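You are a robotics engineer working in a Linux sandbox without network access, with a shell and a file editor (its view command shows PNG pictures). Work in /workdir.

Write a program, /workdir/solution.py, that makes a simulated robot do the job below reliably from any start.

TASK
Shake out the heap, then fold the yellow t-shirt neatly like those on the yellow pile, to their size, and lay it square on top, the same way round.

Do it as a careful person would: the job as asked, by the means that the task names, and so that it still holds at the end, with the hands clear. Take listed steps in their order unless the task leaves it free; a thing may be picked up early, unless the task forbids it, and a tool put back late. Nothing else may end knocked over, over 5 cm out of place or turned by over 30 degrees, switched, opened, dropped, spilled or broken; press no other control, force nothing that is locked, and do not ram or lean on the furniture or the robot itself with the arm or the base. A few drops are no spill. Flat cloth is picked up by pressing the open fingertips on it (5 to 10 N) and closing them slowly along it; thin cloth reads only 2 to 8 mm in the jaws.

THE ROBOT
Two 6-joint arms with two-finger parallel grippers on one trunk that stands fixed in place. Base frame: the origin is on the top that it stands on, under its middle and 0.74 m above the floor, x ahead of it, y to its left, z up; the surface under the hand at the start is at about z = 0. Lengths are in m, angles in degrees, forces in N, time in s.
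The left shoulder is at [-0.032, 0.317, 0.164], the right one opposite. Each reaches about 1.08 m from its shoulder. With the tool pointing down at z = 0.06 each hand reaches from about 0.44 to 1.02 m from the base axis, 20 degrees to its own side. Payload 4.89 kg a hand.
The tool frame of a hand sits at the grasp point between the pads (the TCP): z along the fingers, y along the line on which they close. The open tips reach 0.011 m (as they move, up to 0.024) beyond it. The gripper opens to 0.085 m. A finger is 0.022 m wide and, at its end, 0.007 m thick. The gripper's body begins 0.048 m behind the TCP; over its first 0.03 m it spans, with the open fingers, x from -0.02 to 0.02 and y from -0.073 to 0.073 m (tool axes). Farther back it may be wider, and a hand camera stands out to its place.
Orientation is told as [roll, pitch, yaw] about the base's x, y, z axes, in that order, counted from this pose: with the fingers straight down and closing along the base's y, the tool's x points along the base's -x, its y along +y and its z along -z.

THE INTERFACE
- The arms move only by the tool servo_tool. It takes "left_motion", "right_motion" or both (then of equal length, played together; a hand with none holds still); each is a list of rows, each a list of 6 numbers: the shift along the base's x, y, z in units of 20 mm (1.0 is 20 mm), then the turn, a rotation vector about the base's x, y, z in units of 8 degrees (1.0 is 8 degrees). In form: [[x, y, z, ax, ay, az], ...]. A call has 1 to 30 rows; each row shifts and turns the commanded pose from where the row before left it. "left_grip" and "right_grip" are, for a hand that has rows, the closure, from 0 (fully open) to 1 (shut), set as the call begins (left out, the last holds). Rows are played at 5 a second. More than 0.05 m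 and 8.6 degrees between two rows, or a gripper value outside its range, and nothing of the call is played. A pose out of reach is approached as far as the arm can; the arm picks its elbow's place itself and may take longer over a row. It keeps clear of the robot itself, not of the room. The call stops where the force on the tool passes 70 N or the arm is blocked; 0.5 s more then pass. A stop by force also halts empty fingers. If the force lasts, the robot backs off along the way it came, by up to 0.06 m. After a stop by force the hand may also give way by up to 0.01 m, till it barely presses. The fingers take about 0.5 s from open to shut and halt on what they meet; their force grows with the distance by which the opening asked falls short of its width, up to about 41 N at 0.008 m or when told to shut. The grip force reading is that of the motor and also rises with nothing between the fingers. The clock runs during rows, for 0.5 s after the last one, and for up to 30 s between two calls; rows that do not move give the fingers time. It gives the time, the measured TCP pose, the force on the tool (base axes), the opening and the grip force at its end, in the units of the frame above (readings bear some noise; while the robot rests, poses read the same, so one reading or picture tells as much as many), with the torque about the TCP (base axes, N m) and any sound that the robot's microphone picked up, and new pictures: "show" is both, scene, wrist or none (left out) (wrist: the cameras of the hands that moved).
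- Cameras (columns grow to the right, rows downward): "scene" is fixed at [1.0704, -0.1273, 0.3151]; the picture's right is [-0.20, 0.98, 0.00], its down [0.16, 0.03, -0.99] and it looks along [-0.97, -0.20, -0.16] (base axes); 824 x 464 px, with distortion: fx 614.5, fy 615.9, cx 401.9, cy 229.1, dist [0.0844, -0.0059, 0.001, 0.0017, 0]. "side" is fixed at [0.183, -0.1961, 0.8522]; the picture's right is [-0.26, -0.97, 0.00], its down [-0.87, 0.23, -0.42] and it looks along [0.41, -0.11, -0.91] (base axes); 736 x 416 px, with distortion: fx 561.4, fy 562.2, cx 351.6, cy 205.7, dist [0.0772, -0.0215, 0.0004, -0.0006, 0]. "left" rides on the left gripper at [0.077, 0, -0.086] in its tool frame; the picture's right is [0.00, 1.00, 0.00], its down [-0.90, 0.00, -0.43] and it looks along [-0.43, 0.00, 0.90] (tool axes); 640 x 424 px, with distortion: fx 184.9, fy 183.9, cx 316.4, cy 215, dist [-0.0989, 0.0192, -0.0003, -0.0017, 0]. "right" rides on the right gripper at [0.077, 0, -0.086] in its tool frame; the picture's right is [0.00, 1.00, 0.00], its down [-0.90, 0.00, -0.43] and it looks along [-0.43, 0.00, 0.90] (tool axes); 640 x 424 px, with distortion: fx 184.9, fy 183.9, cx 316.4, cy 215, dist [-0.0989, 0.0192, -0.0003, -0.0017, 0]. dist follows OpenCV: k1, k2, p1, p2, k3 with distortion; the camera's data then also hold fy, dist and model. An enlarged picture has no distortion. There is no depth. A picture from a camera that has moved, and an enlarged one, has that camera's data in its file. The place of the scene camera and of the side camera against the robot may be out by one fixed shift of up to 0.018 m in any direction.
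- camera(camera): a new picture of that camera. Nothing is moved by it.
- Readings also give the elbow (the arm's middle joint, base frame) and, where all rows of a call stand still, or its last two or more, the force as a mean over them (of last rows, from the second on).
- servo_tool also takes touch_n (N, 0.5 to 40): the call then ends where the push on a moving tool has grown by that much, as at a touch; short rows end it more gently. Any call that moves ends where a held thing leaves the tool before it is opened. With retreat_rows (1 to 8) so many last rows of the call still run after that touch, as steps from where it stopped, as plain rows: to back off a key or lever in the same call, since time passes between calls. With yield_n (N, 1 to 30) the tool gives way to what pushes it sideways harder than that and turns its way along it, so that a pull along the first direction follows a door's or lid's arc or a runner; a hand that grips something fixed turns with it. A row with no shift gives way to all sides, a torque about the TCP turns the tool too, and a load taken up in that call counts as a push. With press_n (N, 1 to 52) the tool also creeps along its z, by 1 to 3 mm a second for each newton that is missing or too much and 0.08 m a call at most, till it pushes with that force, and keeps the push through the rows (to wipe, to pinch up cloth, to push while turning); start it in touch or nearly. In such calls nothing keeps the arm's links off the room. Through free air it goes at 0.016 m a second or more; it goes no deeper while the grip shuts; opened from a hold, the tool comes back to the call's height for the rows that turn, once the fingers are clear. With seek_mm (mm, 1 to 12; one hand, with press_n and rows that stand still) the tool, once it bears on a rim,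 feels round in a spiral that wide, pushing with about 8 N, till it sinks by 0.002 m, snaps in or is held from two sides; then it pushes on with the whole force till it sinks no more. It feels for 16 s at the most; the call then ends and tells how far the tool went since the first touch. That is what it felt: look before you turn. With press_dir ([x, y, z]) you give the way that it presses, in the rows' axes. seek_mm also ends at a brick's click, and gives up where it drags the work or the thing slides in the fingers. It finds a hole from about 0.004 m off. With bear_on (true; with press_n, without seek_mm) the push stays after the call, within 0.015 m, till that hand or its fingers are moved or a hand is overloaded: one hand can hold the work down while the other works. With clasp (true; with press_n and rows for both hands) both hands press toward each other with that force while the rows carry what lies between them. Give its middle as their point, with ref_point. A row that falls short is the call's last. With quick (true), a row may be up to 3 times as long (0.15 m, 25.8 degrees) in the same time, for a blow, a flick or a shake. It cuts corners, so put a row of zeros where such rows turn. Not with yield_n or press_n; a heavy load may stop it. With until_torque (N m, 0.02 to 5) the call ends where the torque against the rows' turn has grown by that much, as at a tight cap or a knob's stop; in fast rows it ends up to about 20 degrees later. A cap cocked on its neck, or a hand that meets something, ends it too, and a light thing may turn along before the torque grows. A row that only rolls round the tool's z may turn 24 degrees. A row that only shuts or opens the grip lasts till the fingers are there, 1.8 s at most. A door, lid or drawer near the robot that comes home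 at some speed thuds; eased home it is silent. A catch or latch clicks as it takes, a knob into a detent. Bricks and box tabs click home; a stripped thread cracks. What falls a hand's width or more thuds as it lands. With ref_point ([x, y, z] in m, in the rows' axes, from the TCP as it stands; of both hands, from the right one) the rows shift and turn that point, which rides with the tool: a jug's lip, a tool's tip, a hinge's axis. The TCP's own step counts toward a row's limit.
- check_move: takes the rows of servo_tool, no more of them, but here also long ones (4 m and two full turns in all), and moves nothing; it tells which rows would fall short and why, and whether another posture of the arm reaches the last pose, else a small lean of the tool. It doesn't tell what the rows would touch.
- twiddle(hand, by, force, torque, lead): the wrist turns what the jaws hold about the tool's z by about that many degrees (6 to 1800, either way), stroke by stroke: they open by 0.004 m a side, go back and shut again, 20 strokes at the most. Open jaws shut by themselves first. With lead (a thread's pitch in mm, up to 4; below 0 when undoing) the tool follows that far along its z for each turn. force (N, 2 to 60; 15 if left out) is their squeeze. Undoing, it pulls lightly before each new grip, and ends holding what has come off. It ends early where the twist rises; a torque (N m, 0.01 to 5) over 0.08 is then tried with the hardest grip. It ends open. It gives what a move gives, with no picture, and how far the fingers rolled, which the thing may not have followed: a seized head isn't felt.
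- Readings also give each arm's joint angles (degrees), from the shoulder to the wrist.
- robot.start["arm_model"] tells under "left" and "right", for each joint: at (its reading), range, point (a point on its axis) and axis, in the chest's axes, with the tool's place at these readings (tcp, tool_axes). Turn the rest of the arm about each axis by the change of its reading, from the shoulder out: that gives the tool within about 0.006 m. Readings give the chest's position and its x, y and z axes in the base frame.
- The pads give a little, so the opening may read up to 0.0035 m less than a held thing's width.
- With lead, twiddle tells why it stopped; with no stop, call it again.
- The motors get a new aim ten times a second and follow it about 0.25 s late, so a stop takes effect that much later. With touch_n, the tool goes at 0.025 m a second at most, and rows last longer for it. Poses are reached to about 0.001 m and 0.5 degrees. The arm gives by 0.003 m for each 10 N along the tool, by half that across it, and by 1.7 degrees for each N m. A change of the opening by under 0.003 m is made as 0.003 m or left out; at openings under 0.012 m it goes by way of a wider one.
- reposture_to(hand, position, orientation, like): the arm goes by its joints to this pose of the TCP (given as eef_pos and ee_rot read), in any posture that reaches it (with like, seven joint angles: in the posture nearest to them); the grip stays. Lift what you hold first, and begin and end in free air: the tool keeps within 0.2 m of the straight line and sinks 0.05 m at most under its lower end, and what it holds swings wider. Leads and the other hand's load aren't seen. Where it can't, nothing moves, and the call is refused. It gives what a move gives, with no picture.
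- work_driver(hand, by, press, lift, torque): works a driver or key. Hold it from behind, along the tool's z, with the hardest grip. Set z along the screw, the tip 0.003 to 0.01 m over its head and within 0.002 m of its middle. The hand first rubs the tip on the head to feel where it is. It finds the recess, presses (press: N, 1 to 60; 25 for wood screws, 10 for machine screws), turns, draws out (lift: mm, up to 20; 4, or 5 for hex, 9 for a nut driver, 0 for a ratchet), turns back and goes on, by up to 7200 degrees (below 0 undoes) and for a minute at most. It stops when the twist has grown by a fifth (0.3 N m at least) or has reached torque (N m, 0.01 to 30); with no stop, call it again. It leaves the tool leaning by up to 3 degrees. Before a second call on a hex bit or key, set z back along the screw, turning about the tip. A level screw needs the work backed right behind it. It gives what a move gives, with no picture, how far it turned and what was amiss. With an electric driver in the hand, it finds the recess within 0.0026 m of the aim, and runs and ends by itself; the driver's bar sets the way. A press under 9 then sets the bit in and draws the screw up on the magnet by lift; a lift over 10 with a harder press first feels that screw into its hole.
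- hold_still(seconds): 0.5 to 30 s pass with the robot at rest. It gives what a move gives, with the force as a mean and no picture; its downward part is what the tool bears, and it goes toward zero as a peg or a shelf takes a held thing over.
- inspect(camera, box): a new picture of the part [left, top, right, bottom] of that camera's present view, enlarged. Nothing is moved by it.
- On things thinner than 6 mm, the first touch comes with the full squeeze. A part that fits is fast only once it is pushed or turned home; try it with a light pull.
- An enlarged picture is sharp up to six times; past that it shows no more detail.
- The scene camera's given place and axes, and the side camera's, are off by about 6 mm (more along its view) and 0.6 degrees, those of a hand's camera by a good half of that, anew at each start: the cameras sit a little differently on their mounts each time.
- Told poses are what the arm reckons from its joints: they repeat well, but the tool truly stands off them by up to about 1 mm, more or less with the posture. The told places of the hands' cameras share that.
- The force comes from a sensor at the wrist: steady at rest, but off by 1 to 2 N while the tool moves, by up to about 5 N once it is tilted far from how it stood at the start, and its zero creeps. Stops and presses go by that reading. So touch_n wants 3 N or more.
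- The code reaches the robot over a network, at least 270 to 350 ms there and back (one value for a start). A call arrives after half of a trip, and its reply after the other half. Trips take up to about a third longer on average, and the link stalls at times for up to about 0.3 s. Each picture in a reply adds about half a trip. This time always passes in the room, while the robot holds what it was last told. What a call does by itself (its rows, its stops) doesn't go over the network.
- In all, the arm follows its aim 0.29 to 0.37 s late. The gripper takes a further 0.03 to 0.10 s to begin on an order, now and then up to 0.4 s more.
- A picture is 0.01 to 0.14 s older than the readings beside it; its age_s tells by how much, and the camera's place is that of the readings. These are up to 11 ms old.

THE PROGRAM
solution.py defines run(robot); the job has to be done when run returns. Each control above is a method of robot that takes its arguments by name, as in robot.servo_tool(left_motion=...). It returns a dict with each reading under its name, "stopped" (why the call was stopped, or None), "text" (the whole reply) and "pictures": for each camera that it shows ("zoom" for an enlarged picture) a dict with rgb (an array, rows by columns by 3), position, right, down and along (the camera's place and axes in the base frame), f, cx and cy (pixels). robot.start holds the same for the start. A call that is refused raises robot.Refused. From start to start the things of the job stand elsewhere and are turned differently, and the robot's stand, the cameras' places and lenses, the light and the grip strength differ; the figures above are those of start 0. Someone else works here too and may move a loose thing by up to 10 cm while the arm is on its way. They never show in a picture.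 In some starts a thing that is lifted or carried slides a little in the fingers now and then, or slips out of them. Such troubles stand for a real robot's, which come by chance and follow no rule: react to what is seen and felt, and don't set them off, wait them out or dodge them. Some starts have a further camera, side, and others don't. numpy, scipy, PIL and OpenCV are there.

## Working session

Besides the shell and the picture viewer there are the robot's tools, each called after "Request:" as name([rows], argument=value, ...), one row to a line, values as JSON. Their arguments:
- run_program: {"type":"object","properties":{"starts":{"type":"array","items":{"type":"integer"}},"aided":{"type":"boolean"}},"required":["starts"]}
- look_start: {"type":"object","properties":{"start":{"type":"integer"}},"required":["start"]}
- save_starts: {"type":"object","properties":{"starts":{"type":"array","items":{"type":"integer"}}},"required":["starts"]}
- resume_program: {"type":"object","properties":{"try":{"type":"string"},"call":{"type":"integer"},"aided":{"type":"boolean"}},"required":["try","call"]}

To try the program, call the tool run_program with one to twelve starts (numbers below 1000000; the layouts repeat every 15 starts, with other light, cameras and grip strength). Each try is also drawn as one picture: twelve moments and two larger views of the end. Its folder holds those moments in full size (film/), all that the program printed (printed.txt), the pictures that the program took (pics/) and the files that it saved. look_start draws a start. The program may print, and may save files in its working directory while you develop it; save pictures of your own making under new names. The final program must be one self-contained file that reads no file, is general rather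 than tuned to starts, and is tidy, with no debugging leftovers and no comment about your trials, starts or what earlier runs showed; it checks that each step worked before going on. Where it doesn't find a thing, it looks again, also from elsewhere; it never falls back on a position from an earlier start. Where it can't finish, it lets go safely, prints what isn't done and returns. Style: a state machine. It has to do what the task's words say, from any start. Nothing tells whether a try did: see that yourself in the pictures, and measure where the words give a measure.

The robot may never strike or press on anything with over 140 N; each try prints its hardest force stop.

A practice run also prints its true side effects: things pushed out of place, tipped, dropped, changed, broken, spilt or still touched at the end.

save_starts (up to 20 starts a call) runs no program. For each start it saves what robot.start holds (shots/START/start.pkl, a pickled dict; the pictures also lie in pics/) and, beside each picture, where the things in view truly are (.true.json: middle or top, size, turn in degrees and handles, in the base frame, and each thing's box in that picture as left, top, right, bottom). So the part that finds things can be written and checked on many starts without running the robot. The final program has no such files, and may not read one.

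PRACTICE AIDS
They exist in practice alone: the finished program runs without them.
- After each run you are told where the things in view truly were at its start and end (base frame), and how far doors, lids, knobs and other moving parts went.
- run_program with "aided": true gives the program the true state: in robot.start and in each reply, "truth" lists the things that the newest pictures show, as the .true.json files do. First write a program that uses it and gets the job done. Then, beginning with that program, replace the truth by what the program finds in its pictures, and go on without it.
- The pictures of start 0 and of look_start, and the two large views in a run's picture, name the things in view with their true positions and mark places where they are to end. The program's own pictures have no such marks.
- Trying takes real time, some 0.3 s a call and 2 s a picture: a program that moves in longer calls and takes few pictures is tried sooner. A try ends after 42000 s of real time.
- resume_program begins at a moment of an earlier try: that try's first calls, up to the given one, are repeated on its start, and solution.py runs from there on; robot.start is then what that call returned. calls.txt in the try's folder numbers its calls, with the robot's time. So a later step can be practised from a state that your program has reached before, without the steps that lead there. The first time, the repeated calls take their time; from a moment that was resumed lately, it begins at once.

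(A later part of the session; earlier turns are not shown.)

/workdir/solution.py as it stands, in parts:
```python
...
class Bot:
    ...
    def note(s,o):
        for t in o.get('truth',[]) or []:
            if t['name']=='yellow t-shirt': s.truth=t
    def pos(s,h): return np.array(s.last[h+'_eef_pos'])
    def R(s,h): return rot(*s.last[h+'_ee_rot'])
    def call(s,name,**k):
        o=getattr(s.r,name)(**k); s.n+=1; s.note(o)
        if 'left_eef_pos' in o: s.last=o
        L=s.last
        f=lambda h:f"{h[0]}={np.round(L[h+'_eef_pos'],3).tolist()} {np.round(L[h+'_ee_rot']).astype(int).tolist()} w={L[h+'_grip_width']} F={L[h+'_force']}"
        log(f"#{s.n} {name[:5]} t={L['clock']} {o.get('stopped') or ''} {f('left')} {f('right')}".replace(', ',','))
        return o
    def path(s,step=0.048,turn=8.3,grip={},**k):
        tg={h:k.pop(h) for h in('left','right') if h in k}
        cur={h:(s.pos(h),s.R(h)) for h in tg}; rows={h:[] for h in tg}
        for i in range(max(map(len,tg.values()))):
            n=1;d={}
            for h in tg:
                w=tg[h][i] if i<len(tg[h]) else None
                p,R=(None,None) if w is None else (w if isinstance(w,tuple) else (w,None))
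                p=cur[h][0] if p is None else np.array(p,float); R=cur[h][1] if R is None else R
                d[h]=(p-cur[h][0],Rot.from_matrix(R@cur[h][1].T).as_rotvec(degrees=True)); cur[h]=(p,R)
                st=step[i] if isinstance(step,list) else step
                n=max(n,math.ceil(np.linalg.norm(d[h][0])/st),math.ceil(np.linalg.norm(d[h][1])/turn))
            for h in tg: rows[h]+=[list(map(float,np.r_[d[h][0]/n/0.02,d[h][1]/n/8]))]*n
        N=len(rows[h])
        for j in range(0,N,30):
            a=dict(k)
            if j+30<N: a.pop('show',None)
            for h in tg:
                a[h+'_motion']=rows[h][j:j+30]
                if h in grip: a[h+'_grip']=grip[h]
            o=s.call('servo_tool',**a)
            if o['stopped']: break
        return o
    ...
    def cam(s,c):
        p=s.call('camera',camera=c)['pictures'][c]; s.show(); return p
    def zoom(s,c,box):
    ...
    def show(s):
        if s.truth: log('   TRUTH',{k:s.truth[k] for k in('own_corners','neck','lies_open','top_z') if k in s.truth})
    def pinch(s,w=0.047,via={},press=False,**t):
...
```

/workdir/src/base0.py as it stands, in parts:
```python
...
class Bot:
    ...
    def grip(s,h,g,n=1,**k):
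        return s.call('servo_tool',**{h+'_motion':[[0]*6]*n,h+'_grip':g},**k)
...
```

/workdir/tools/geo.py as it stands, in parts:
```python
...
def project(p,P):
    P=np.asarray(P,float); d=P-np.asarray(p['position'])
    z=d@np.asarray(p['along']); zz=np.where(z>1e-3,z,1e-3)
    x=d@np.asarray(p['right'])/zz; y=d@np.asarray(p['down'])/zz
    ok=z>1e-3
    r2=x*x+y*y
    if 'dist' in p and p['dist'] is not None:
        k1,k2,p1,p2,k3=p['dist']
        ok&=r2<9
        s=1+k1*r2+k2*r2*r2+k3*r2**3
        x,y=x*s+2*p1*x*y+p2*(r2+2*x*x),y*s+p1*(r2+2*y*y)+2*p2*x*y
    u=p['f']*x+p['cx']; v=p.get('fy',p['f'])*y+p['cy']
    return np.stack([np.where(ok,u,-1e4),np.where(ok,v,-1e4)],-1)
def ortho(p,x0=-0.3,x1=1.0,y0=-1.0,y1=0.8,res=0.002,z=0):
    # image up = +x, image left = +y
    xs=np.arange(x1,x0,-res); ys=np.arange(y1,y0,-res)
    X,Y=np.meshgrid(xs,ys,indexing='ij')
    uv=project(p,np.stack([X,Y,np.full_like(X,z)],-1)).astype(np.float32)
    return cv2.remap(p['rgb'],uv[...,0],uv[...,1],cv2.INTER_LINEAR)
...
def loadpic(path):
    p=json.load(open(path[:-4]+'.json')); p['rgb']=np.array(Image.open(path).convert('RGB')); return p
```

View /workdir/view/o.png

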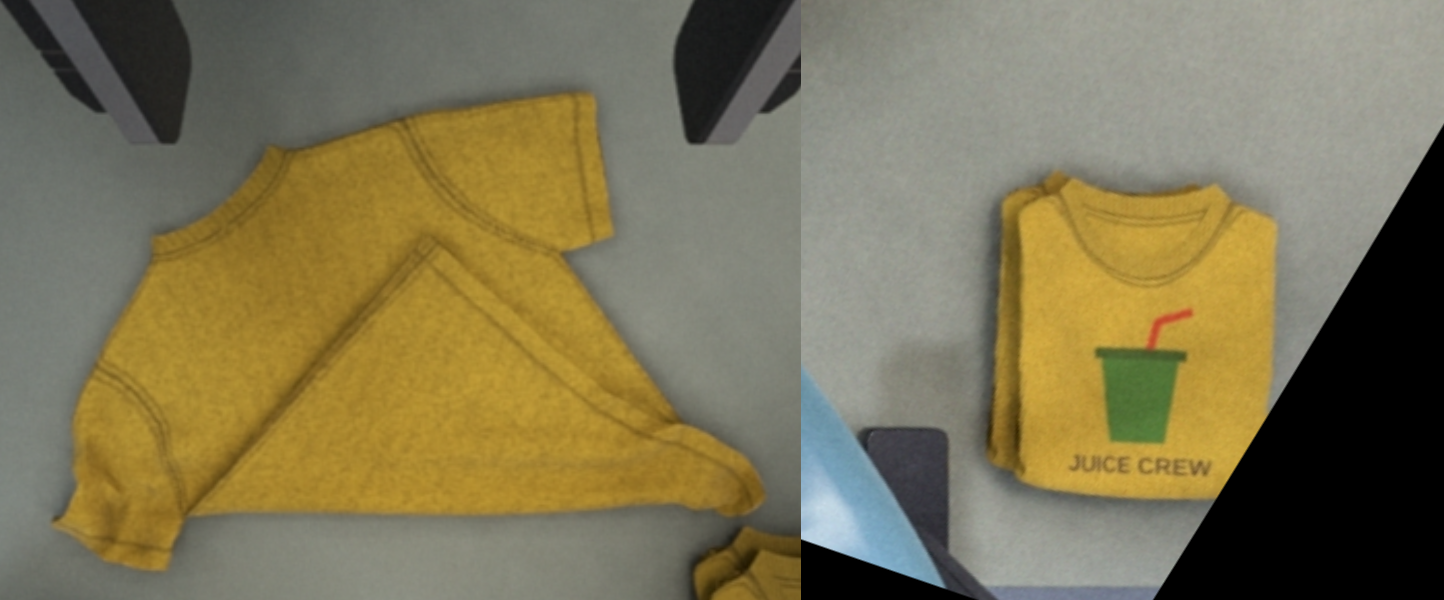

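```bash
cd /workdir
cat > src/base2.py <<'E'
import math
import numpy as np, cv2
from scipy.spatial.transform import Rotation as Rot
R0=np.diag([-1.,1.,-1.])
HANDS=('left','right')
def rot(roll=0,pitch=0,yaw=0): return Rot.from_euler('xyz',[roll,pitch,yaw],degrees=True).as_matrix()@R0
LOG=open('log.txt','w')
def log(*a): print(*a,file=LOG,flush=True)
def unit(v): v=np.asarray(v,float); return v/max(np.linalg.norm(v),1e-9)
def at(p,z): return np.array([p[0],p[1],z],float)
def tipz(w): return float(np.interp(w,[0,0.02,0.047,0.065,0.085],[0.024,0.0238,0.021,0.0175,0.011]))
def yawof(d,near=0):
    a=math.degrees(math.atan2(d[1],d[0]))-90
    return (a-near+90)%180-90+near
def project(p,P):
    d=np.asarray(P,float)-np.asarray(p['position'])
    z=d@np.asarray(p['along']); ok=z>1e-3; z=np.where(ok,z,1e-3)
    x=d@np.asarray(p['right'])/z; y=d@np.asarray(p['down'])/z
    if p.get('dist') is not None:
        r2=x*x+y*y; k1,k2,p1,p2,k3=p['dist']; ok&=r2<9
        s=1+k1*r2+k2*r2*r2+k3*r2**3
        x,y=x*s+2*p1*x*y+p2*(r2+2*x*x),y*s+p1*(r2+2*y*y)+2*p2*x*y
    return np.stack([np.where(ok,p['f']*x+p['cx'],-1e4),np.where(ok,p.get('fy',p['f'])*y+p['cy'],-1e4)],-1)
class Top:
    def __init__(s,pic,c,half,z=0.003,res=0.0015):
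        n=int(2*half/res); s.res=res; s.o=np.array(c[:2],float)+half
        s.xy=s.world(np.stack(np.meshgrid(np.arange(n),np.arange(n)),-1))
        uv=project(pic,np.dstack([s.xy,np.full((n,n),z)])).astype(np.float32)
        s.rgb=cv2.remap(pic['rgb'],uv[...,0],uv[...,1],cv2.INTER_LINEAR)
        f=cv2.GaussianBlur(s.rgb,(0,0),0.7).astype(np.float32); m=f[...,:2].max(-1)
        s.yellow=((m-f[...,2])>0.48*m)&(m>35)
    def world(s,px): return s.o-np.asarray(px,float)[...,::-1]*s.res
    def pixel(s,xy): return ((s.o-np.asarray(xy,float)[...,:2])/s.res)[...,::-1]
    def blob(s,near):
        m=cv2.morphologyEx(s.yellow.astype(np.uint8),cv2.MORPH_OPEN,np.ones((3,3)))
        cs=[c for c in cv2.findContours(m,cv2.RETR_EXTERNAL,cv2.CHAIN_APPROX_NONE)[0] if cv2.contourArea(c)*s.res**2>0.004]
        c=max(cs,key=lambda c:cv2.pointPolygonTest(c,tuple(map(float,s.pixel(near))),True))
        s.mask=cv2.drawContours(np.zeros_like(m),[c],0,1,-1)>0
        s.outline=s.world(c[:,0]); return s.outline
class Bot:
    def __init__(s,robot):
        s.r=robot; s.last=robot.start; s.n=0; s.truth=None; s.pile=None; s.note(robot.start); s.cmd={}; s.sync()
    def sync(s,hands=HANDS):
        for h in hands: s.cmd[h]=(s.pos(h),s.R(h))
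    def note(s,o):
        for t in o.get('truth',[]) or []:
            if t['name']=='yellow t-shirt': s.truth=t
            if t['name'].startswith('folded') and t['centre'][2]>0.02: s.pile=t
    def pos(s,h): return np.array(s.last[h+'_eef_pos'])
    def R(s,h): return rot(*s.last[h+'_ee_rot'])
    def F(s,h): return np.array(s.last[h+'_force'])
    def call(s,name,**k):
        o=getattr(s.r,name)(**k); s.n+=1; s.note(o)
        if 'left_eef_pos' in o: s.last=o
        L=s.last
        f=lambda h:f"{h[0]}={np.round(L[h+'_eef_pos'],3).tolist()} {np.round(L[h+'_ee_rot']).astype(int).tolist()} w={L[h+'_grip_width']} F={np.round(L[h+'_force']).astype(int).tolist()}"
        if name in('camera','inspect'): log(f"#{s.n} {name}")
        else: log(f"#{s.n} t={L['clock']} {o.get('stopped') or ''} {f('left')} {f('right')}".replace(', ',','))
        return o
    def play(s,rows,grip={},**k):
        N=len(next(iter(rows.values())))
        for j in range(0,N,30):
            a=dict(k)
            if j+30<N: a.pop('show',None)
            for h in rows:
                rr=np.array(rows[h][j:j+30],float)
                a[h+'_motion']=(rr/([0.02]*3+[8]*3)).tolist()
                if h in grip: a[h+'_grip']=grip[h]
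                p,R=s.cmd[h]
                for r in rr: p=p+r[:3]; R=Rot.from_rotvec(r[3:],degrees=True).as_matrix()@R
                s.cmd[h]=(p,R)
            o=s.call('servo_tool',**a)
            if o['stopped']: s.sync(); break
            for h in rows:
                if 'press_n' in k: s.cmd[h]=(s.pos(h)-s.F(h)*[0,0,0.0003],s.cmd[h][1])
                elif np.linalg.norm(s.F(h))<2.5 and np.linalg.norm(s.cmd[h][0]-s.pos(h))>0.002:
                    log('   drift',h,np.round(s.cmd[h][0]-s.pos(h),4)); s.sync([h])
        return o
    def path(s,step=0.048,turn=8.3,grip={},**k):
        tg={h:k.pop(h) for h in HANDS if h in k}
        cur={h:s.cmd[h] for h in tg}; rows={h:[] for h in tg}
        for i in range(max(map(len,tg.values()))):
            n=1;d={}
            for h in tg:
                w=tg[h][i] if i<len(tg[h]) else None
                p,R=(None,None) if w is None else (w if isinstance(w,tuple) else (w,None))
                p=cur[h][0] if p is None else np.array(p,float); R=cur[h][1] if R is None else R
                d[h]=(p-cur[h][0],Rot.from_matrix(R@cur[h][1].T).as_rotvec(degrees=True)); cur[h]=(p,R)
                st=step[i] if isinstance(step,list) else step
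                n=max(n,math.ceil(np.linalg.norm(d[h][0])/st),math.ceil(np.linalg.norm(d[h][1])/turn))
            for h in tg: rows[h]+=[np.r_[d[h][0]/n,d[h][1]/n]]*n
        return s.play(rows,grip,**k)
    def rows(s,grip={},**k):
        return s.play({h:[list(r)+[0]*(6-len(r)) for r in k.pop(h)] for h in HANDS if h in k},grip,**k)
    def show(s):
        if s.truth: log('   TRUTH',str({k:s.truth[k] for k in('own_corners','neck','lies_open','top_z') if k in s.truth}).replace(', ',','))
    def view(s,c,h=0.45):
        return ([c[0]+0.077-0.14*h,c[1],h-0.086],rot())
    def top(s,hand,c,half=0.36,z=0.003):
        pic=s.call('inspect',camera=hand,box=[130,10,502,256])['pictures']['zoom']; s.show()
        return Top(pic,c,half,z)
    def pinch(s,w=0.047,via={},z=0.036,hover=0.10,force=7,**t):
        s.path(grip={h:1-w/0.085 for h in t},**{h:via.get(h,[])+[(at(p,hover),R),at(p,z)] for h,(p,R) in t.items()})
        for i in range(3):
            s.rows(press_n=force,**{h:[[0,0,0]]*3 for h in t})
            if all(s.F(h)[2]>3 for h in t): break
        s.rows(press_n=force,grip={h:1. for h in t},**{h:[[0,0,0]] for h in t})
    def release(s,hands,w=0.047,up=0.12):
        s.rows(grip={h:1-w/0.085 for h in hands},**{h:[[0,0,0],[0,0,0.01]]+[[0,0,0.04]]*int(up/0.04) for h in hands})
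    def stretch(s,far=0.08):
        d=unit(s.pos('left')-s.pos('right'))*0.005; n=int(far/0.01)
        s.rows(left=[d]*n,right=[-d]*n,touch_n=3.5)
    def shake(s,hands,v,n=2):
        v=np.array(v,float); s.rows(quick=True,**{h:[v/2]+[-v,v]*(n-1)+[-v,v/2] for h in hands})
def tip(T,p,r=0.035):
    near=T.xy[T.mask]; near=near[np.linalg.norm(near-p,axis=1)<r]
    return unit(near.mean(0)-p)
E
cat > src/e4.py <<'E'
def run(robot):
    b=Bot(robot)
    c=np.array(b.truth['centre'])
    v={0.374:0,0.375:1,0.379:2,0.386:3,0.39:4,0.409:5,0.323:6,0.292:7,0.282:8,0.276:9,0.269:10,0.275:11}[round(c[0],3)]
    across=v%2
    b.path(right=[([0.42,-0.3,0.35],rot())],left=[b.view(c+[0.05,0,0])])
    T=b.top('left',c); o=T.blob(c); m=T.xy[T.mask].mean(0)
    p=o[np.argmax(np.linalg.norm(o-m,axis=1)+0.3*(o-m)@unit(m-[0.06,0.42]))]; d=tip(T,p); p=p+d*0.016
    log('pick',p,d)
    b.pinch(left=(p,rot(0,0,yawof(d if not across else [d[1],-d[0]]))))
    b.path(left=[at(p,0.2),([0.46,0.0,0.55],rot())])
    b.shake(['left'],[0,0.12,0],3)
    b.path(left=[[0.46,-0.08,0.47],[0.46,0.36,0.04]],right=[([0.42,-0.4,0.35],rot()),b.view([0.46,0.0])])
    T=b.top('right',[0.46,0.1]); o=T.blob([0.46,0.2]); g=b.pos('left')[:2]
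    q=o[np.argmax(np.linalg.norm(o-g,axis=1))]; d=tip(T,q); q=q+d*0.016; l=np.linalg.norm(q-g)
    log('far',q,d,l)
    b.pinch(right=(q,rot(0,0,yawof(d if not across else [d[1],-d[0]]))))
    b.path(left=[[0.46,0.33,0.2],([0.52,0.14+l/2-0.005,0.44],rot())],right=[at(q,0.2),([0.52,0.14-l/2+0.005,0.44],None)])
    b.stretch()
    b.shake(HANDS,[0.12,0,0])
    yl,yr=b.pos('left')[1]-0.005,b.pos('right')[1]+0.005
    b.path(left=[[0.64,yl,0.36],[0.32,yl,0.035]],right=[[0.64,yr,0.36],[0.32,yr,0.035]])
    b.release(HANDS)
    c=[0.45,0.14]
    b.path(left=[([0.3,0.55,0.3],rot())],right=[b.view(c)],grip={'right':0})
    T=b.top('right',c); T.blob(c)
    k=np.array(b.truth['own_corners'])[:,:2]; neck=np.array(b.truth['neck'][:2]); m=T.xy[T.mask].mean(0)
    mode=['hem','shoulder','hem','sleeve','hem','shoulder'][v//2]
    log('mode',mode)
    if mode=='hem':
        pts=[k[0],k[1]]; e=unit(k[1]-k[0]); ds=[unit(unit(k[2]-k[0])+e),unit(unit(k[3]-k[1])-e)]; W=0.29;L=0.44
    elif mode=='sleeve':
        pts=[k[2],k[3]]; ds=[tip(T,x) for x in pts]; W=0.46;L=0.34
    else:
        o=T.outline; pts=[]
        for x in k[2:]:
            g=neck+unit(x-neck)*0.14; pts.append(o[np.argmin(np.linalg.norm(o-g,axis=1))])
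        ds=[tip(T,x) for x in pts]; W=0.26;L=0.39
    i=0 if pts[0][1]>pts[1][1] else 1
    t={}
    for h,j in zip(HANDS,(i,1-i)):
        d=ds[j]; t[h]=(pts[j]+0.016*d,rot(0,0,yawof(d if not across else [d[1],-d[0]])))
    b.pinch(via={'left':[([0.35,0.45,0.2],None)],'right':[(at(t['right'][0],0.2),None)]},**t)
    a=math.degrees(math.atan2(*(t['left'][0]-t['right'][0])[::-1]))-90
    Rz=Rot.from_euler('z',-a,degrees=True).as_matrix()
    w=min(W-0.02,np.linalg.norm(t['left'][0]-t['right'][0]))
    b.path(left=[at(t['left'][0],0.15),([0.52,0.14+w/2,0.52],Rz@b.cmd['left'][1])],right=[at(t['right'][0],0.15),([0.52,0.14-w/2,0.52],Rz@b.cmd['right'][1])])
    b.stretch(0.12)
    b.shake(HANDS,[0.12,0,0])
    yl,yr=b.pos('left')[1]-0.003,b.pos('right')[1]+0.003
    b.path(left=[[0.66,yl,L+0.05],[0.66,yl,L-0.02],[0.25,yl,0.03]],right=[[0.66,yr,L+0.05],[0.66,yr,L-0.02],[0.25,yr,0.03]])
    b.release(HANDS)
    b.path(left=[([0.3,0.55,0.3],rot())],right=[b.view(c,0.5)],grip={'right':0})
    b.top('right',c)
E
cat src/base2.py src/e4.py > solution.py
```

```text
(no output)
```

Request:
run_program(starts=[9,10,11,12,13,5,14,7,1,3,4,8], aided=true)

```text
start 9: the program ran to its end; ended at 75 s after 34 calls; force stops 0; side effects: none; picture: runs/007_start9/film.png
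truly, at the start (base frame, m): yellow t-shirt middle [0.374, 0.415, 0.032], its own corners (two of the hem, then the upper outer ends) [[0.399, 0.339, 0.001], [0.373, 0.407, 0.001], [0.456, 0.488, 0.001], [0.314, 0.341, 0.001]], the middle of its top edge [0.374, 0.502, 0.005], 21% lying open
truly, at the end (base frame, m): yellow t-shirt middle [0.616, 0.235, 0.018], its own corners (two of the hem, then the upper outer ends) [[0.473, 0.089, 0.006], [0.58, 0.277, 0.031], [0.591, 0.242, 0.003], [0.714, 0.179, 0.001]], the middle of its top edge [0.687, 0.353, 0.002], 33% lying open

start 10: the program ran to its end; ended at 75 s after 34 calls; force stops 0; side effects: none; picture: runs/007_start10/film.png
truly, at the start (base frame, m): yellow t-shirt middle [0.375, 0.391, 0.032], its own corners (two of the hem, then the upper outer ends) [[0.36, 0.313, 0.001], [0.37, 0.385, 0.001], [0.483, 0.415, 0.001], [0.287, 0.357, 0.001]], the middle of its top edge [0.418, 0.467, 0.005], 21% lying open
truly, at the end (base frame, m): yellow t-shirt middle [0.618, 0.108, 0.017], its own corners (two of the hem, then the upper outer ends) [[0.619, -0.08, 0.006], [0.711, 0.124, 0.015], [0.641, 0.313, 0.002], [0.628, -0.024, 0.004]], the middle of its top edge [0.579, 0.143, 0.002], 33% lying open

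start 11: the program ran to its end; ended at 79 s after 32 calls; force stops 0; side effects: none; picture: runs/007_start11/film.png
truly, at the start (base frame, m): yellow t-shirt middle [0.379, 0.36, 0.032], its own corners (two of the hem, then the upper outer ends) [[0.352, 0.286, 0.001], [0.373, 0.356, 0.001], [0.489, 0.367, 0.001], [0.286, 0.34, 0.001]], the middle of its top edge [0.433, 0.429, 0.005], 21% lying open
truly, at the end (base frame, m): yellow t-shirt middle [0.326, 0.114, 0.008], its own corners (two of the hem, then the upper outer ends) [[0.517, -0.05, 0.002], [0.516, 0.268, 0.012], [0.252, 0.329, 0.005], [0.268, -0.031, 0.001]], the middle of its top edge [0.296, 0.133, 0.002], 66% lying open

start 12: the program ran to its end; ended at 83 s after 33 calls; force stops 0; side effects: none; picture: runs/007_start12/film.png
truly, at the start (base frame, m): yellow t-shirt middle [0.386, 0.359, 0.032], its own corners (two of the hem, then the upper outer ends) [[0.389, 0.28, 0.001], [0.382, 0.352, 0.001], [0.485, 0.407, 0.001], [0.308, 0.306, 0.001]], the middle of its top edge [0.41, 0.443, 0.005], 21% lying open
truly, at the end (base frame, m): yellow t-shirt middle [0.315, 0.128, 0.007], its own corners (two of the hem, then the upper outer ends) [[0.512, -0.018, 0.011], [0.507, 0.291, 0.003], [0.303, 0.333, 0.003], [0.232, -0.102, 0.005]], the middle of its top edge [0.277, 0.118, 0.006], 71% lying open

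start 13: the program ran to its end; ended at 78 s after 32 calls; force stops 0; side effects: none; picture: runs/007_start13/film.png
truly, at the start (base frame, m): yellow t-shirt middle [0.39, 0.416, 0.032], its own corners (two of the hem, then the upper outer ends) [[0.405, 0.338, 0.001], [0.388, 0.409, 0.001], [0.482, 0.477, 0.001], [0.321, 0.351, 0.001]], the middle of its top edge [0.402, 0.502, 0.005], 20% lying open
truly, at the end (base frame, m): yellow t-shirt middle [0.597, 0.177, 0.02], its own corners (two of the hem, then the upper outer ends) [[0.524, 0.036, 0.029], [0.592, 0.173, 0.072], [0.512, 0.241, 0.001], [0.737, 0.242, 0.001]], the middle of its top edge [0.615, 0.249, 0.007], 28% lying open

start 5: the program ran to its end; ended at 82 s after 35 calls; force stops 0; side effects: none; picture: runs/007_start5/film.png
truly, at the start (base frame, m): yellow t-shirt middle [0.409, 0.423, 0.032], its own corners (two of the hem, then the upper outer ends) [[0.413, 0.344, 0.001], [0.405, 0.416, 0.001], [0.507, 0.473, 0.001], [0.332, 0.368, 0.001]], the middle of its top edge [0.431, 0.507, 0.005], 21% lying open
truly, at the end (base frame, m): yellow t-shirt middle [0.615, 0.185, 0.017], its own corners (two of the hem, then the upper outer ends) [[0.584, 0.087, 0.034], [0.672, 0.338, 0.035], [0.633, 0.319, 0.006], [0.55, -0.027, 0.005]], the middle of its top edge [0.574, 0.182, 0.002], 30% lying open

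start 14: the program ran to its end; ended at 81 s after 35 calls; force stops 0; side effects: none; picture: runs/007_start14/film.png
truly, at the start (base frame, m): yellow t-shirt middle [0.323, 0.371, 0.032], its own corners (two of the hem, then the upper outer ends) [[0.317, 0.292, 0.001], [0.319, 0.365, 0.001], [0.428, 0.407, 0.001], [0.239, 0.327, 0.001]], the middle of its top edge [0.357, 0.451, 0.005], 21% lying open
truly, at the end (base frame, m): yellow t-shirt middle [0.342, 0.118, 0.005], its own corners (two of the hem, then the upper outer ends) [[0.555, -0.042, 0.002], [0.554, 0.278, 0.01], [0.287, 0.341, 0.017], [0.257, -0.076, 0.009]], the middle of its top edge [0.163, 0.13, 0.002], 86% lying open

start 7: the program ran to its end; ended at 77 s after 35 calls; force stops 3, the hardest at 150 N; side effects: none; picture: runs/007_start7/film.png
truly, at the start (base frame, m): yellow t-shirt middle [0.292, 0.421, 0.032], its own corners (two of the hem, then the upper outer ends) [[0.296, 0.342, 0.001], [0.288, 0.414, 0.001], [0.39, 0.471, 0.001], [0.215, 0.366, 0.001]], the middle of its top edge [0.314, 0.505, 0.005], 21% lying open; light switch rocker middle [0.636, 0.7, 0.453], turned to 7.0 degrees (shut -7.0, open 7.0)
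truly, at the end (base frame, m): yellow t-shirt middle [0.59, 0.076, 0.021], its own corners (two of the hem, then the upper outer ends) [[0.602, -0.032, 0.001], [0.596, 0.206, 0.002], [0.573, 0.292, 0.008], [0.617, -0.153, 0.002]], the middle of its top edge [0.641, 0.084, 0.013], 26% lying open; light switch rocker middle [0.636, 0.7, 0.453], turned to 7.0 degrees (shut -7.0, open 7.0)
truly, parts that move: light switch rocker turns from -7 (shut) to 7 (open) degrees: 7 at the start, 7 to 7 on the way, 7 at the end

start 1: the program ran to its end; ended at 70 s after 32 calls; force stops 0; side effects: none; picture: runs/007_start1/film.png
truly, at the start (base frame, m): yellow t-shirt middle [0.282, 0.352, 0.032], its own corners (two of the hem, then the upper outer ends) [[0.301, 0.275, 0.001], [0.28, 0.345, 0.001], [0.37, 0.419, 0.001], [0.217, 0.284, 0.001]], the middle of its top edge [0.289, 0.439, 0.005], 21% lying open
truly, at the end (base frame, m): yellow t-shirt middle [0.612, 0.185, 0.015], its own corners (two of the hem, then the upper outer ends) [[0.659, 0.011, 0.002], [0.488, 0.171, 0.015], [0.611, 0.155, 0.001], [0.744, 0.241, 0.016]], the middle of its top edge [0.631, 0.288, 0.002], 38% lying open

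start 3: the program ran to its end; ended at 81 s after 33 calls; force stops 0; side effects: none; picture: runs/007_start3/film.png
truly, at the start (base frame, m): yellow t-shirt middle [0.276, 0.382, 0.032], its own corners (two of the hem, then the upper outer ends) [[0.272, 0.303, 0.001], [0.272, 0.376, 0.001], [0.38, 0.42, 0.001], [0.193, 0.336, 0.001]], the middle of its top edge [0.308, 0.463, 0.005], 21% lying open; folded yellow t-shirt middle [0.135, -0.177, 0.031], turned -88.0 degrees; folded yellow t-shirt middle [0.145, -0.172, 0.01], turned -90.0 degrees
truly, at the end (base frame, m): yellow t-shirt middle [0.615, 0.129, 0.02], its own corners (two of the hem, then the upper outer ends) [[0.577, 0.01, 0.054], [0.686, 0.278, 0.026], [0.62, 0.312, 0.011], [0.569, -0.07, 0.001]], the middle of its top edge [0.595, 0.124, 0.002], 29% lying open

start 4: the program ran to its end; ended at 86 s after 34 calls; force stops 0; side effects: none; picture: runs/007_start4/film.png
truly, at the start (base frame, m): yellow t-shirt middle [0.269, 0.396, 0.032], its own corners (two of the hem, then the upper outer ends) [[0.261, 0.317, 0.001], [0.265, 0.39, 0.001], [0.375, 0.429, 0.001], [0.184, 0.355, 0.001]], the middle of its top edge [0.305, 0.476, 0.005], 21% lying open; light switch rocker middle [0.736, 0.7, 0.453], turned to 7.0 degrees (shut -7.0, open 7.0); folded yellow t-shirt middle [0.158, -0.193, 0.031], turned -91.0 degrees
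truly, at the end (base frame, m): yellow t-shirt middle [0.318, 0.123, 0.008], its own corners (two of the hem, then the upper outer ends) [[0.504, -0.043, 0.002], [0.516, 0.279, 0.007], [0.253, 0.332, 0.017], [0.247, -0.096, 0.008]], the middle of its top edge [0.281, 0.109, 0.002], 68% lying open
truly, parts that move: light switch rocker turns from -7 (shut) to 7 (open) degrees: 7 at the start, 7 to 7 on the way, 7 at the end

start 8: the program ran to its end; ended at 85 s after 35 calls; force stops 0; side effects: none; picture: runs/007_start8/film.png
truly, at the start (base frame, m): yellow t-shirt middle [0.275, 0.373, 0.032], its own corners (two of the hem, then the upper outer ends) [[0.29, 0.295, 0.001], [0.273, 0.366, 0.001], [0.367, 0.435, 0.001], [0.206, 0.308, 0.001]], the middle of its top edge [0.287, 0.459, 0.005], 21% lying open
truly, at the end (base frame, m): yellow t-shirt middle [0.308, 0.13, 0.008], its own corners (two of the hem, then the upper outer ends) [[0.505, -0.016, 0.011], [0.496, 0.292, 0.008], [0.298, 0.329, 0.017], [0.231, -0.084, 0.001]], the middle of its top edge [0.286, 0.129, 0.006], 68% lying open
```

```bash
cd /workdir; cat runs/007_start9/log.txt; ls -l --time-style=full-iso runs/007*/log.txt | cut -c40-
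```

```text
#1 t=2.5  l=[0.438,0.415,0.364] [0,0,0] w=0.0853 F=[0,1,-1] r=[0.418,-0.3,0.35] [0,0,0] w=0.0853 F=[0,1,0]
#2 inspect
   TRUTH {'own_corners': [[0.399,0.339,0.001],[0.373,0.407,0.001],[0.456,0.488,0.001],[0.314,0.341,0.001]],'neck': [0.374,0.502,0.005],'lies_open': 0.21,'top_z': 0.111}
pick [0.45771678 0.49126469] [-0.95520133 -0.2959568 ]
#3 t=6.2  l=[0.458,0.492,0.036] [0,0,-73] w=0.0473 F=[0,1,1] r=[0.419,-0.3,0.35] [0,0,0] w=0.0853 F=[0,0,0]
#4 t=7.8  l=[0.458,0.492,0.03] [0,0,-73] w=0.0473 F=[0,0,1] r=[0.419,-0.3,0.35] [0,0,0] w=0.0853 F=[0,1,0]
#5 t=9.3  l=[0.458,0.492,0.026] [0,0,-73] w=0.0473 F=[0,0,1] r=[0.419,-0.3,0.35] [0,0,0] w=0.0853 F=[0,1,0]
#6 t=10.9  l=[0.458,0.492,0.025] [0,0,-73] w=0.0476 F=[0,0,5] r=[0.419,-0.3,0.35] [0,0,0] w=0.0853 F=[0,1,0]
#7 t=12.7  l=[0.458,0.492,0.027] [0,0,-73] w=0.0024 F=[0,0,8] r=[0.419,-0.3,0.35] [0,0,0] w=0.0853 F=[0,1,0]
#8 t=17.0  l=[0.459,-0.001,0.551] [0,0,0] w=0.0024 F=[0,0,0] r=[0.419,-0.3,0.35] [0,0,0] w=0.0853 F=[0,1,0]
#9 t=20.2  l=[0.46,-0.001,0.549] [0,0,0] w=0.0024 F=[0,-1,0] r=[0.42,-0.3,0.35] [0,0,0] w=0.0853 F=[-1,1,0]
#10 t=24.5  l=[0.46,0.358,0.04] [0,0,0] w=0.0024 F=[0,0,1] r=[0.474,0.0,0.364] [0,0,0] w=0.0853 F=[0,0,0]
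#11 inspect
   TRUTH {'own_corners': [[0.409,-0.069,0.002],[0.459,0.059,0.011],[0.465,0.358,0.008],[0.453,0.026,0.001]],'neck': [0.557,0.139,0.002],'lies_open': 0.41,'top_z': 0.045}
far [ 0.41499738 -0.06066654] [0.37483599 0.92709114] 0.4214546731857142
#12 t=27.5  l=[0.46,0.358,0.04] [0,0,0] w=0.0024 F=[0,0,0] r=[0.416,-0.06,0.037] [0,0,-22] w=0.0473 F=[0,0,1]
#13 t=29.1  l=[0.46,0.358,0.04] [0,0,0] w=0.0024 F=[0,0,0] r=[0.415,-0.06,0.03] [0,0,-22] w=0.0473 F=[0,0,1]
#14 t=30.7  l=[0.46,0.358,0.04] [0,0,0] w=0.0024 F=[0,0,0] r=[0.415,-0.06,0.027] [0,0,-22] w=0.0476 F=[1,1,5]
#15 t=33.2  l=[0.46,0.358,0.04] [0,0,0] w=0.0024 F=[0,0,0] r=[0.415,-0.06,0.029] [0,0,-22] w=0.0051 F=[1,1,7]
#16 t=36.2  l=[0.52,0.344,0.44] [0,0,0] w=0.0024 F=[0,0,0] r=[0.52,-0.066,0.439] [0,0,-22] w=0.0051 F=[0,0,0]
#17 t=38.6 stopped in row 8 (right hand): the force on the tool changed by as much as was asked; the commanded pose now lies on the row's line,as far along as the tool got l=[0.52,0.372,0.44] [0,0,0] w=0.0024 F=[0,-2,0] r=[0.52,-0.093,0.439] [0,0,-22] w=0.0051 F=[0,3,0]
#18 t=40.6  l=[0.518,0.372,0.439] [0,0,0] w=0.0024 F=[0,-2,-1] r=[0.52,-0.094,0.439] [0,0,-22] w=0.0051 F=[0,3,0]
   drift left [0.0021 0.0002 0.0007]
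#19 t=44.3  l=[0.322,0.367,0.036] [0,0,0] w=0.0024 F=[0,-2,1] r=[0.32,-0.09,0.035] [0,0,-22] w=0.0051 F=[1,2,0]
   drift left [-0.0023 -0.0002 -0.0007]
#20 t=46.7  l=[0.322,0.367,0.165] [0,0,0] w=0.0473 F=[0,0,0] r=[0.32,-0.09,0.165] [0,0,-22] w=0.0473 F=[0,0,0]
#21 t=49.1  l=[0.3,0.551,0.3] [0,0,0] w=0.0473 F=[0,0,0] r=[0.464,0.14,0.364] [0,0,0] w=0.0853 F=[0,0,-1]
#22 inspect
   TRUTH {'own_corners': [[0.321,-0.114,0.002],[0.47,0.086,0.017],[0.313,0.358,0.003],[0.615,0.022,0.004]],'neck': [0.528,0.264,0.002],'lies_open': 0.71,'top_z': 0.026}
mode hem
#23 t=54.2  l=[0.473,0.071,0.036] [0,0,15] w=0.0473 F=[-1,0,0] r=[0.327,-0.1,0.036] [0,0,-18] w=0.0473 F=[0,0,0]
#24 t=55.8  l=[0.473,0.071,0.029] [0,0,15] w=0.0473 F=[0,1,1] r=[0.326,-0.099,0.031] [0,0,-18] w=0.0473 F=[0,0,1]
#25 t=57.4  l=[0.474,0.071,0.025] [0,0,15] w=0.0476 F=[1,0,2] r=[0.327,-0.099,0.025] [0,0,-18] w=0.0476 F=[0,0,5]
#26 t=59.0  l=[0.474,0.071,0.024] [0,0,15] w=0.0476 F=[0,0,6] r=[0.326,-0.099,0.025] [0,0,-18] w=0.0476 F=[0,1,6]
#27 t=61.5  l=[0.474,0.07,0.027] [0,0,15] w=0.0041 F=[-2,0,8] r=[0.327,-0.098,0.028] [0,0,-18] w=0.0048 F=[1,3,7]
#28 t=65.1  l=[0.52,0.253,0.52] [0,0,56] w=0.0037 F=[0,-2,0] r=[0.519,0.027,0.519] [0,0,23] w=0.0048 F=[0,3,0]
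#29 t=66.6 stopped in row 3 (left hand): the force on the tool changed by as much as was asked; the commanded pose now lies on the row's line,as far along as the tool got l=[0.52,0.257,0.521] [0,0,56] w=0.0037 F=[0,-4,1] r=[0.518,0.023,0.521] [0,0,24] w=0.0048 F=[0,4,0]
#30 t=68.0  l=[0.58,0.257,0.521] [0,0,56] w=0.0037 F=[0,-4,-1] r=[0.569,0.022,0.519] [0,0,24] w=0.0048 F=[0,4,0]
#31 t=69.4  l=[0.615,0.256,0.513] [0,0,56] w=0.0037 F=[-2,-6,0] r=[0.574,0.022,0.516] [0,-1,24] w=0.0048 F=[1,4,0]
#32 t=71.3  l=[0.615,0.257,0.522] [0,0,56] w=0.0473 F=[0,0,0] r=[0.573,0.021,0.518] [0,-1,23] w=0.0476 F=[0,0,0]
   drift left [-0.3649 -0.0031 -0.3621]
   drift right [-0.3227  0.0039 -0.3575]
#33 t=74.7  l=[0.3,0.549,0.301] [0,0,0] w=0.0473 F=[0,0,0] r=[0.457,0.14,0.415] [0,0,0] w=0.0853 F=[0,0,0]
#34 inspect
   TRUTH {'own_corners': [[0.473,0.089,0.006],[0.58,0.277,0.031],[0.591,0.242,0.003],[0.714,0.179,0.001]],'neck': [0.687,0.353,0.002],'lies_open': 0.33,'top_z': 0.07}
0 14:58:54.321888253 +0000 runs/007_start1/log.txt
0 14:57:34.205884873 +0000 runs/007_start10/log.txt
0 15:03:20.493899479 +0000 runs/007_start11/log.txt
0 15:02:26.685897210 +0000 runs/007_start12/log.txt
0 15:01:11.761894050 +0000 runs/007_start13/log.txt
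0 15:01:49.853895656 +0000 runs/007_start14/log.txt
0 14:59:42.565890288 +0000 runs/007_start3/log.txt
0 15:04:31.945902493 +0000 runs/007_start4/log.txt
0 15:00:36.513892563 +0000 runs/007_start5/log.txt
0 14:53:51.101875463 +0000 runs/007_start7/log.txt
0 15:03:27.061899756 +0000 runs/007_start8/log.txt
0 14:59:58.685890967 +0000 runs/007_start9/log.txt
```

```bash
cd /workdir; grep -v TRUTH runs/007_start7/log.txt | sed -n 1,12p | cut -c1-330; grep -n "stopped" runs/007_start7/log.txt | cut -c1-330; for s in 10 13 5 1 3; do echo $s; grep -A7 "" runs/007_start$s/log.txt | grep -v TRUTH | tail -9 | head -4 | cut -c1-260; done; grep -h -e ^mode -e ^far runs/007_start{9,10,11,12,13,5,14,7,1,3,4,8}/log.txt | awk '{printf "%s ",$NF} /mode/{print ""}'
cat > tools/m3.py <<'E'
import sys,glob;sys.path.insert(0,'tools')
from geo import *
idx=int(sys.argv[1]); ims=[]
for d in sys.argv[2:]:
    f=sorted(glob.glob(f'runs/{d}/pics/*_zoom.png'))[idx]
    im=ortho(loadpic(f),0.12,0.76,-0.2,0.47,0.0017).copy(); cv2.putText(im,d,(5,20),0,.6,(255,0,0),2); ims.append(im)
n=4 if len(ims)>6 else 3
while len(ims)%n: ims.append(ims[0]*0)
Image.fromarray(np.vstack([np.hstack(ims[i:i+n]) for i in range(0,len(ims),n)])).save('view/o.png')
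E
python3 tools/m3.py 2 007_start{9,10,11,12,13,5,14,7,1,3,4,8}; cp view/o.png view/o1.png; python3 tools/m3.py 3 007_start{11,12,14,4,8}
```

```text
#1 t=2.4  l=[0.356,0.42,0.364] [0,0,0] w=0.0853 F=[0,0,0] r=[0.419,-0.3,0.35] [0,0,0] w=0.0853 F=[0,0,0]
#2 inspect
pick [0.38854899 0.46924894] [-0.99693838 -0.07819125]
#3 t=5.5  l=[0.388,0.469,0.036] [0,0,4] w=0.0471 F=[0,0,0] r=[0.419,-0.299,0.35] [0,0,0] w=0.0853 F=[0,0,0]
#4 t=7.1  l=[0.388,0.468,0.03] [0,0,4] w=0.0471 F=[0,0,0] r=[0.419,-0.299,0.35] [0,0,0] w=0.0853 F=[0,0,0]
#5 t=8.6  l=[0.388,0.469,0.024] [0,0,4] w=0.0471 F=[0,0,1] r=[0.419,-0.299,0.35] [0,0,0] w=0.0853 F=[0,0,0]
#6 t=10.2  l=[0.388,0.469,0.023] [0,0,4] w=0.0477 F=[-1,0,6] r=[0.419,-0.299,0.35] [0,0,0] w=0.0853 F=[0,0,1]
#7 t=12.9  l=[0.388,0.469,0.026] [0,0,4] w=0.0047 F=[0,0,6] r=[0.419,-0.299,0.35] [0,0,0] w=0.0853 F=[0,0,0]
#8 t=17.3  l=[0.459,-0.001,0.549] [0,0,0] w=0.0043 F=[0,0,-1] r=[0.419,-0.299,0.35] [0,0,0] w=0.0853 F=[0,0,0]
#9 t=20.3  l=[0.46,0.001,0.549] [0,0,0] w=0.0043 F=[0,0,-1] r=[0.42,-0.3,0.35] [0,0,0] w=0.0853 F=[-1,1,0]
#10 t=24.7  l=[0.46,0.359,0.039] [0,0,0] w=0.0047 F=[0,0,0] r=[0.474,0.002,0.364] [0,0,0] w=0.0853 F=[0,-1,1]
#11 inspect
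22:#18 t=41.3 stopped in row 8 (left hand): the force on the tool changed by as much as was asked; the commanded pose now lies on the row's line,as far along as the tool got l=[0.519,0.375,0.439] [0,0,0] w=0.0047 F=[0,-3,-1] r=[0.52,-0.097,0.439] [0,0,89] w=0.0047 F=[0,4,0]
24:#20 t=44.9 stopped in row 5 (left hand): the force on the tool passed its limit at 150 N (the readings are from after the stop); the commanded pose is now the measured one l=[0.597,0.372,0.389] [0,0,0] w=0.0047 F=[-2,-3,1] r=[0.59,-0.093,0.395] [-6,-1,89] w=0.0047 F=[-5,2,2]
31:#24 t=54.1 stopped in row 12 (right hand): the force on the tool passed its limit at 105 N (the readings are from after the stop); the commanded pose is now the measured one l=[0.398,0.414,0.178] [0,1,15] w=0.0477 F=[0,0,0] r=[0.604,-0.137,0.189] [1,-7,-12] w=0.0471 F=[-1,1,0]
39:#32 t=71.0 stopped in row 4 (left hand): the force on the tool passed its limit at 149 N (the readings are from after the stop); the commanded pose is now the measured one l=[0.593,0.407,0.451] [0,1,10] w=0.0 F=[0,0,0] r=[0.596,-0.127,0.451] [2,-6,-18] w=0.0 F=[-1,-1,0]
10
#29 t=65.8 stopped in row 7 (right hand): the force on the tool changed by as much as was asked; the commanded pose now lies on the row's line,as far along as the tool got l=[0.519,0.299,0.518] [0,0,72] w=0.0023 F=[0,-2,0] r=[0.519,-0.019,0.518] [0,0,-71] w=0.
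#30 t=68.2  l=[0.518,0.299,0.518] [0,0,72] w=0.0023 F=[0,-2,0] r=[0.519,-0.02,0.518] [0,0,-71] w=0.0032 F=[0,2,-1]
#31 t=69.9  l=[0.66,0.296,0.49] [0,0,72] w=0.0023 F=[-1,-2,0] r=[0.627,-0.018,0.496] [0,0,-71] w=0.0032 F=[0,0,-1]
   drift right [-0.3766  0.0011 -0.4656]
13
#26 t=67.3  l=[0.52,0.236,0.519] [0,0,63] w=0.0029 F=[0,0,0] r=[0.519,0.044,0.52] [0,0,29] w=0.0057 F=[0,0,0]
#27 t=69.2 stopped in row 5 (left hand): the force on the tool changed by as much as was asked; the commanded pose now lies on the row's line,as far along as the tool got l=[0.52,0.252,0.519] [0,0,63] w=0.0029 F=[0,-3,0] r=[0.519,0.028,0.52] [0,0,29] w=0.0057 
#28 t=70.7  l=[0.58,0.251,0.519] [0,0,63] w=0.0029 F=[0,-3,0] r=[0.562,0.028,0.519] [0,0,29] w=0.0057 F=[-1,3,0]
#29 t=71.9  l=[0.615,0.25,0.512] [0,0,63] w=0.0029 F=[-1,-3,0] r=[0.567,0.028,0.517] [0,0,29] w=0.0057 F=[0,3,0]
5
#30 t=72.2 stopped in row 7 (left hand): the force on the tool changed by as much as was asked; the commanded pose now lies on the row's line,as far along as the tool got l=[0.52,0.299,0.519] [0,0,75] w=0.0021 F=[0,-1,1] r=[0.52,-0.018,0.518] [0,0,-74] w=0.002
#31 t=74.6  l=[0.518,0.298,0.519] [0,0,75] w=0.0021 F=[1,-1,1] r=[0.519,-0.018,0.518] [0,0,-74] w=0.0029 F=[-1,2,-2]
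#32 t=76.2  l=[0.66,0.295,0.49] [0,0,75] w=0.0021 F=[0,-2,1] r=[0.627,-0.016,0.495] [0,0,-74] w=0.0029 F=[-1,3,0]
   drift left [-4.102e-01  1.000e-04 -4.597e-01]
1
#26 t=59.9  l=[0.519,0.218,0.52] [0,0,62] w=0.0039 F=[0,-4,0] r=[0.518,0.061,0.52] [0,0,30] w=0.0076 F=[0,3,0]
#27 t=61.3 stopped in row 3 (left hand): the force on the tool changed by as much as was asked; the commanded pose now lies on the row's line,as far along as the tool got l=[0.519,0.221,0.52] [0,1,62] w=0.0039 F=[0,-5,0] r=[0.517,0.059,0.52] [0,0,30] w=0.0076 
#28 t=62.5  l=[0.579,0.22,0.52] [0,0,62] w=0.0039 F=[-2,-7,-1] r=[0.536,0.059,0.518] [0,0,30] w=0.0076 F=[2,7,1]
#29 t=63.7  l=[0.614,0.218,0.512] [0,0,62] w=0.0039 F=[-5,-11,-1] r=[0.542,0.059,0.516] [0,-1,30] w=0.0076 F=[5,10,1]
3
#29 t=74.0  l=[0.517,0.3,0.519] [0,0,70] w=0.0029 F=[-1,-2,-1] r=[0.519,-0.02,0.518] [0,0,-73] w=0.0029 F=[0,3,-1]
   drift left [ 0.0023 -0.0001 -0.0004]
#30 t=75.7  l=[0.662,0.297,0.49] [0,0,70] w=0.0029 F=[-1,-2,0] r=[0.626,-0.018,0.496] [0,0,-73] w=0.0029 F=[1,2,0]
   drift right [-0.376   0.0008 -0.4661]
0.4214546731857142 hem 
0.38570159258441156 hem 
0.4118315809235636 shoulder 
0.4175043089190203 shoulder 
0.4027184399078321 hem 
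0.4083614367474984 hem 
0.41854502965511603 sleeve 
0.421985654037663 sleeve 
0.4025046652921847 hem 
0.3847774525601372 hem 
0.3857590632899618 shoulder 
0.40730780957009466 shoulder 
```

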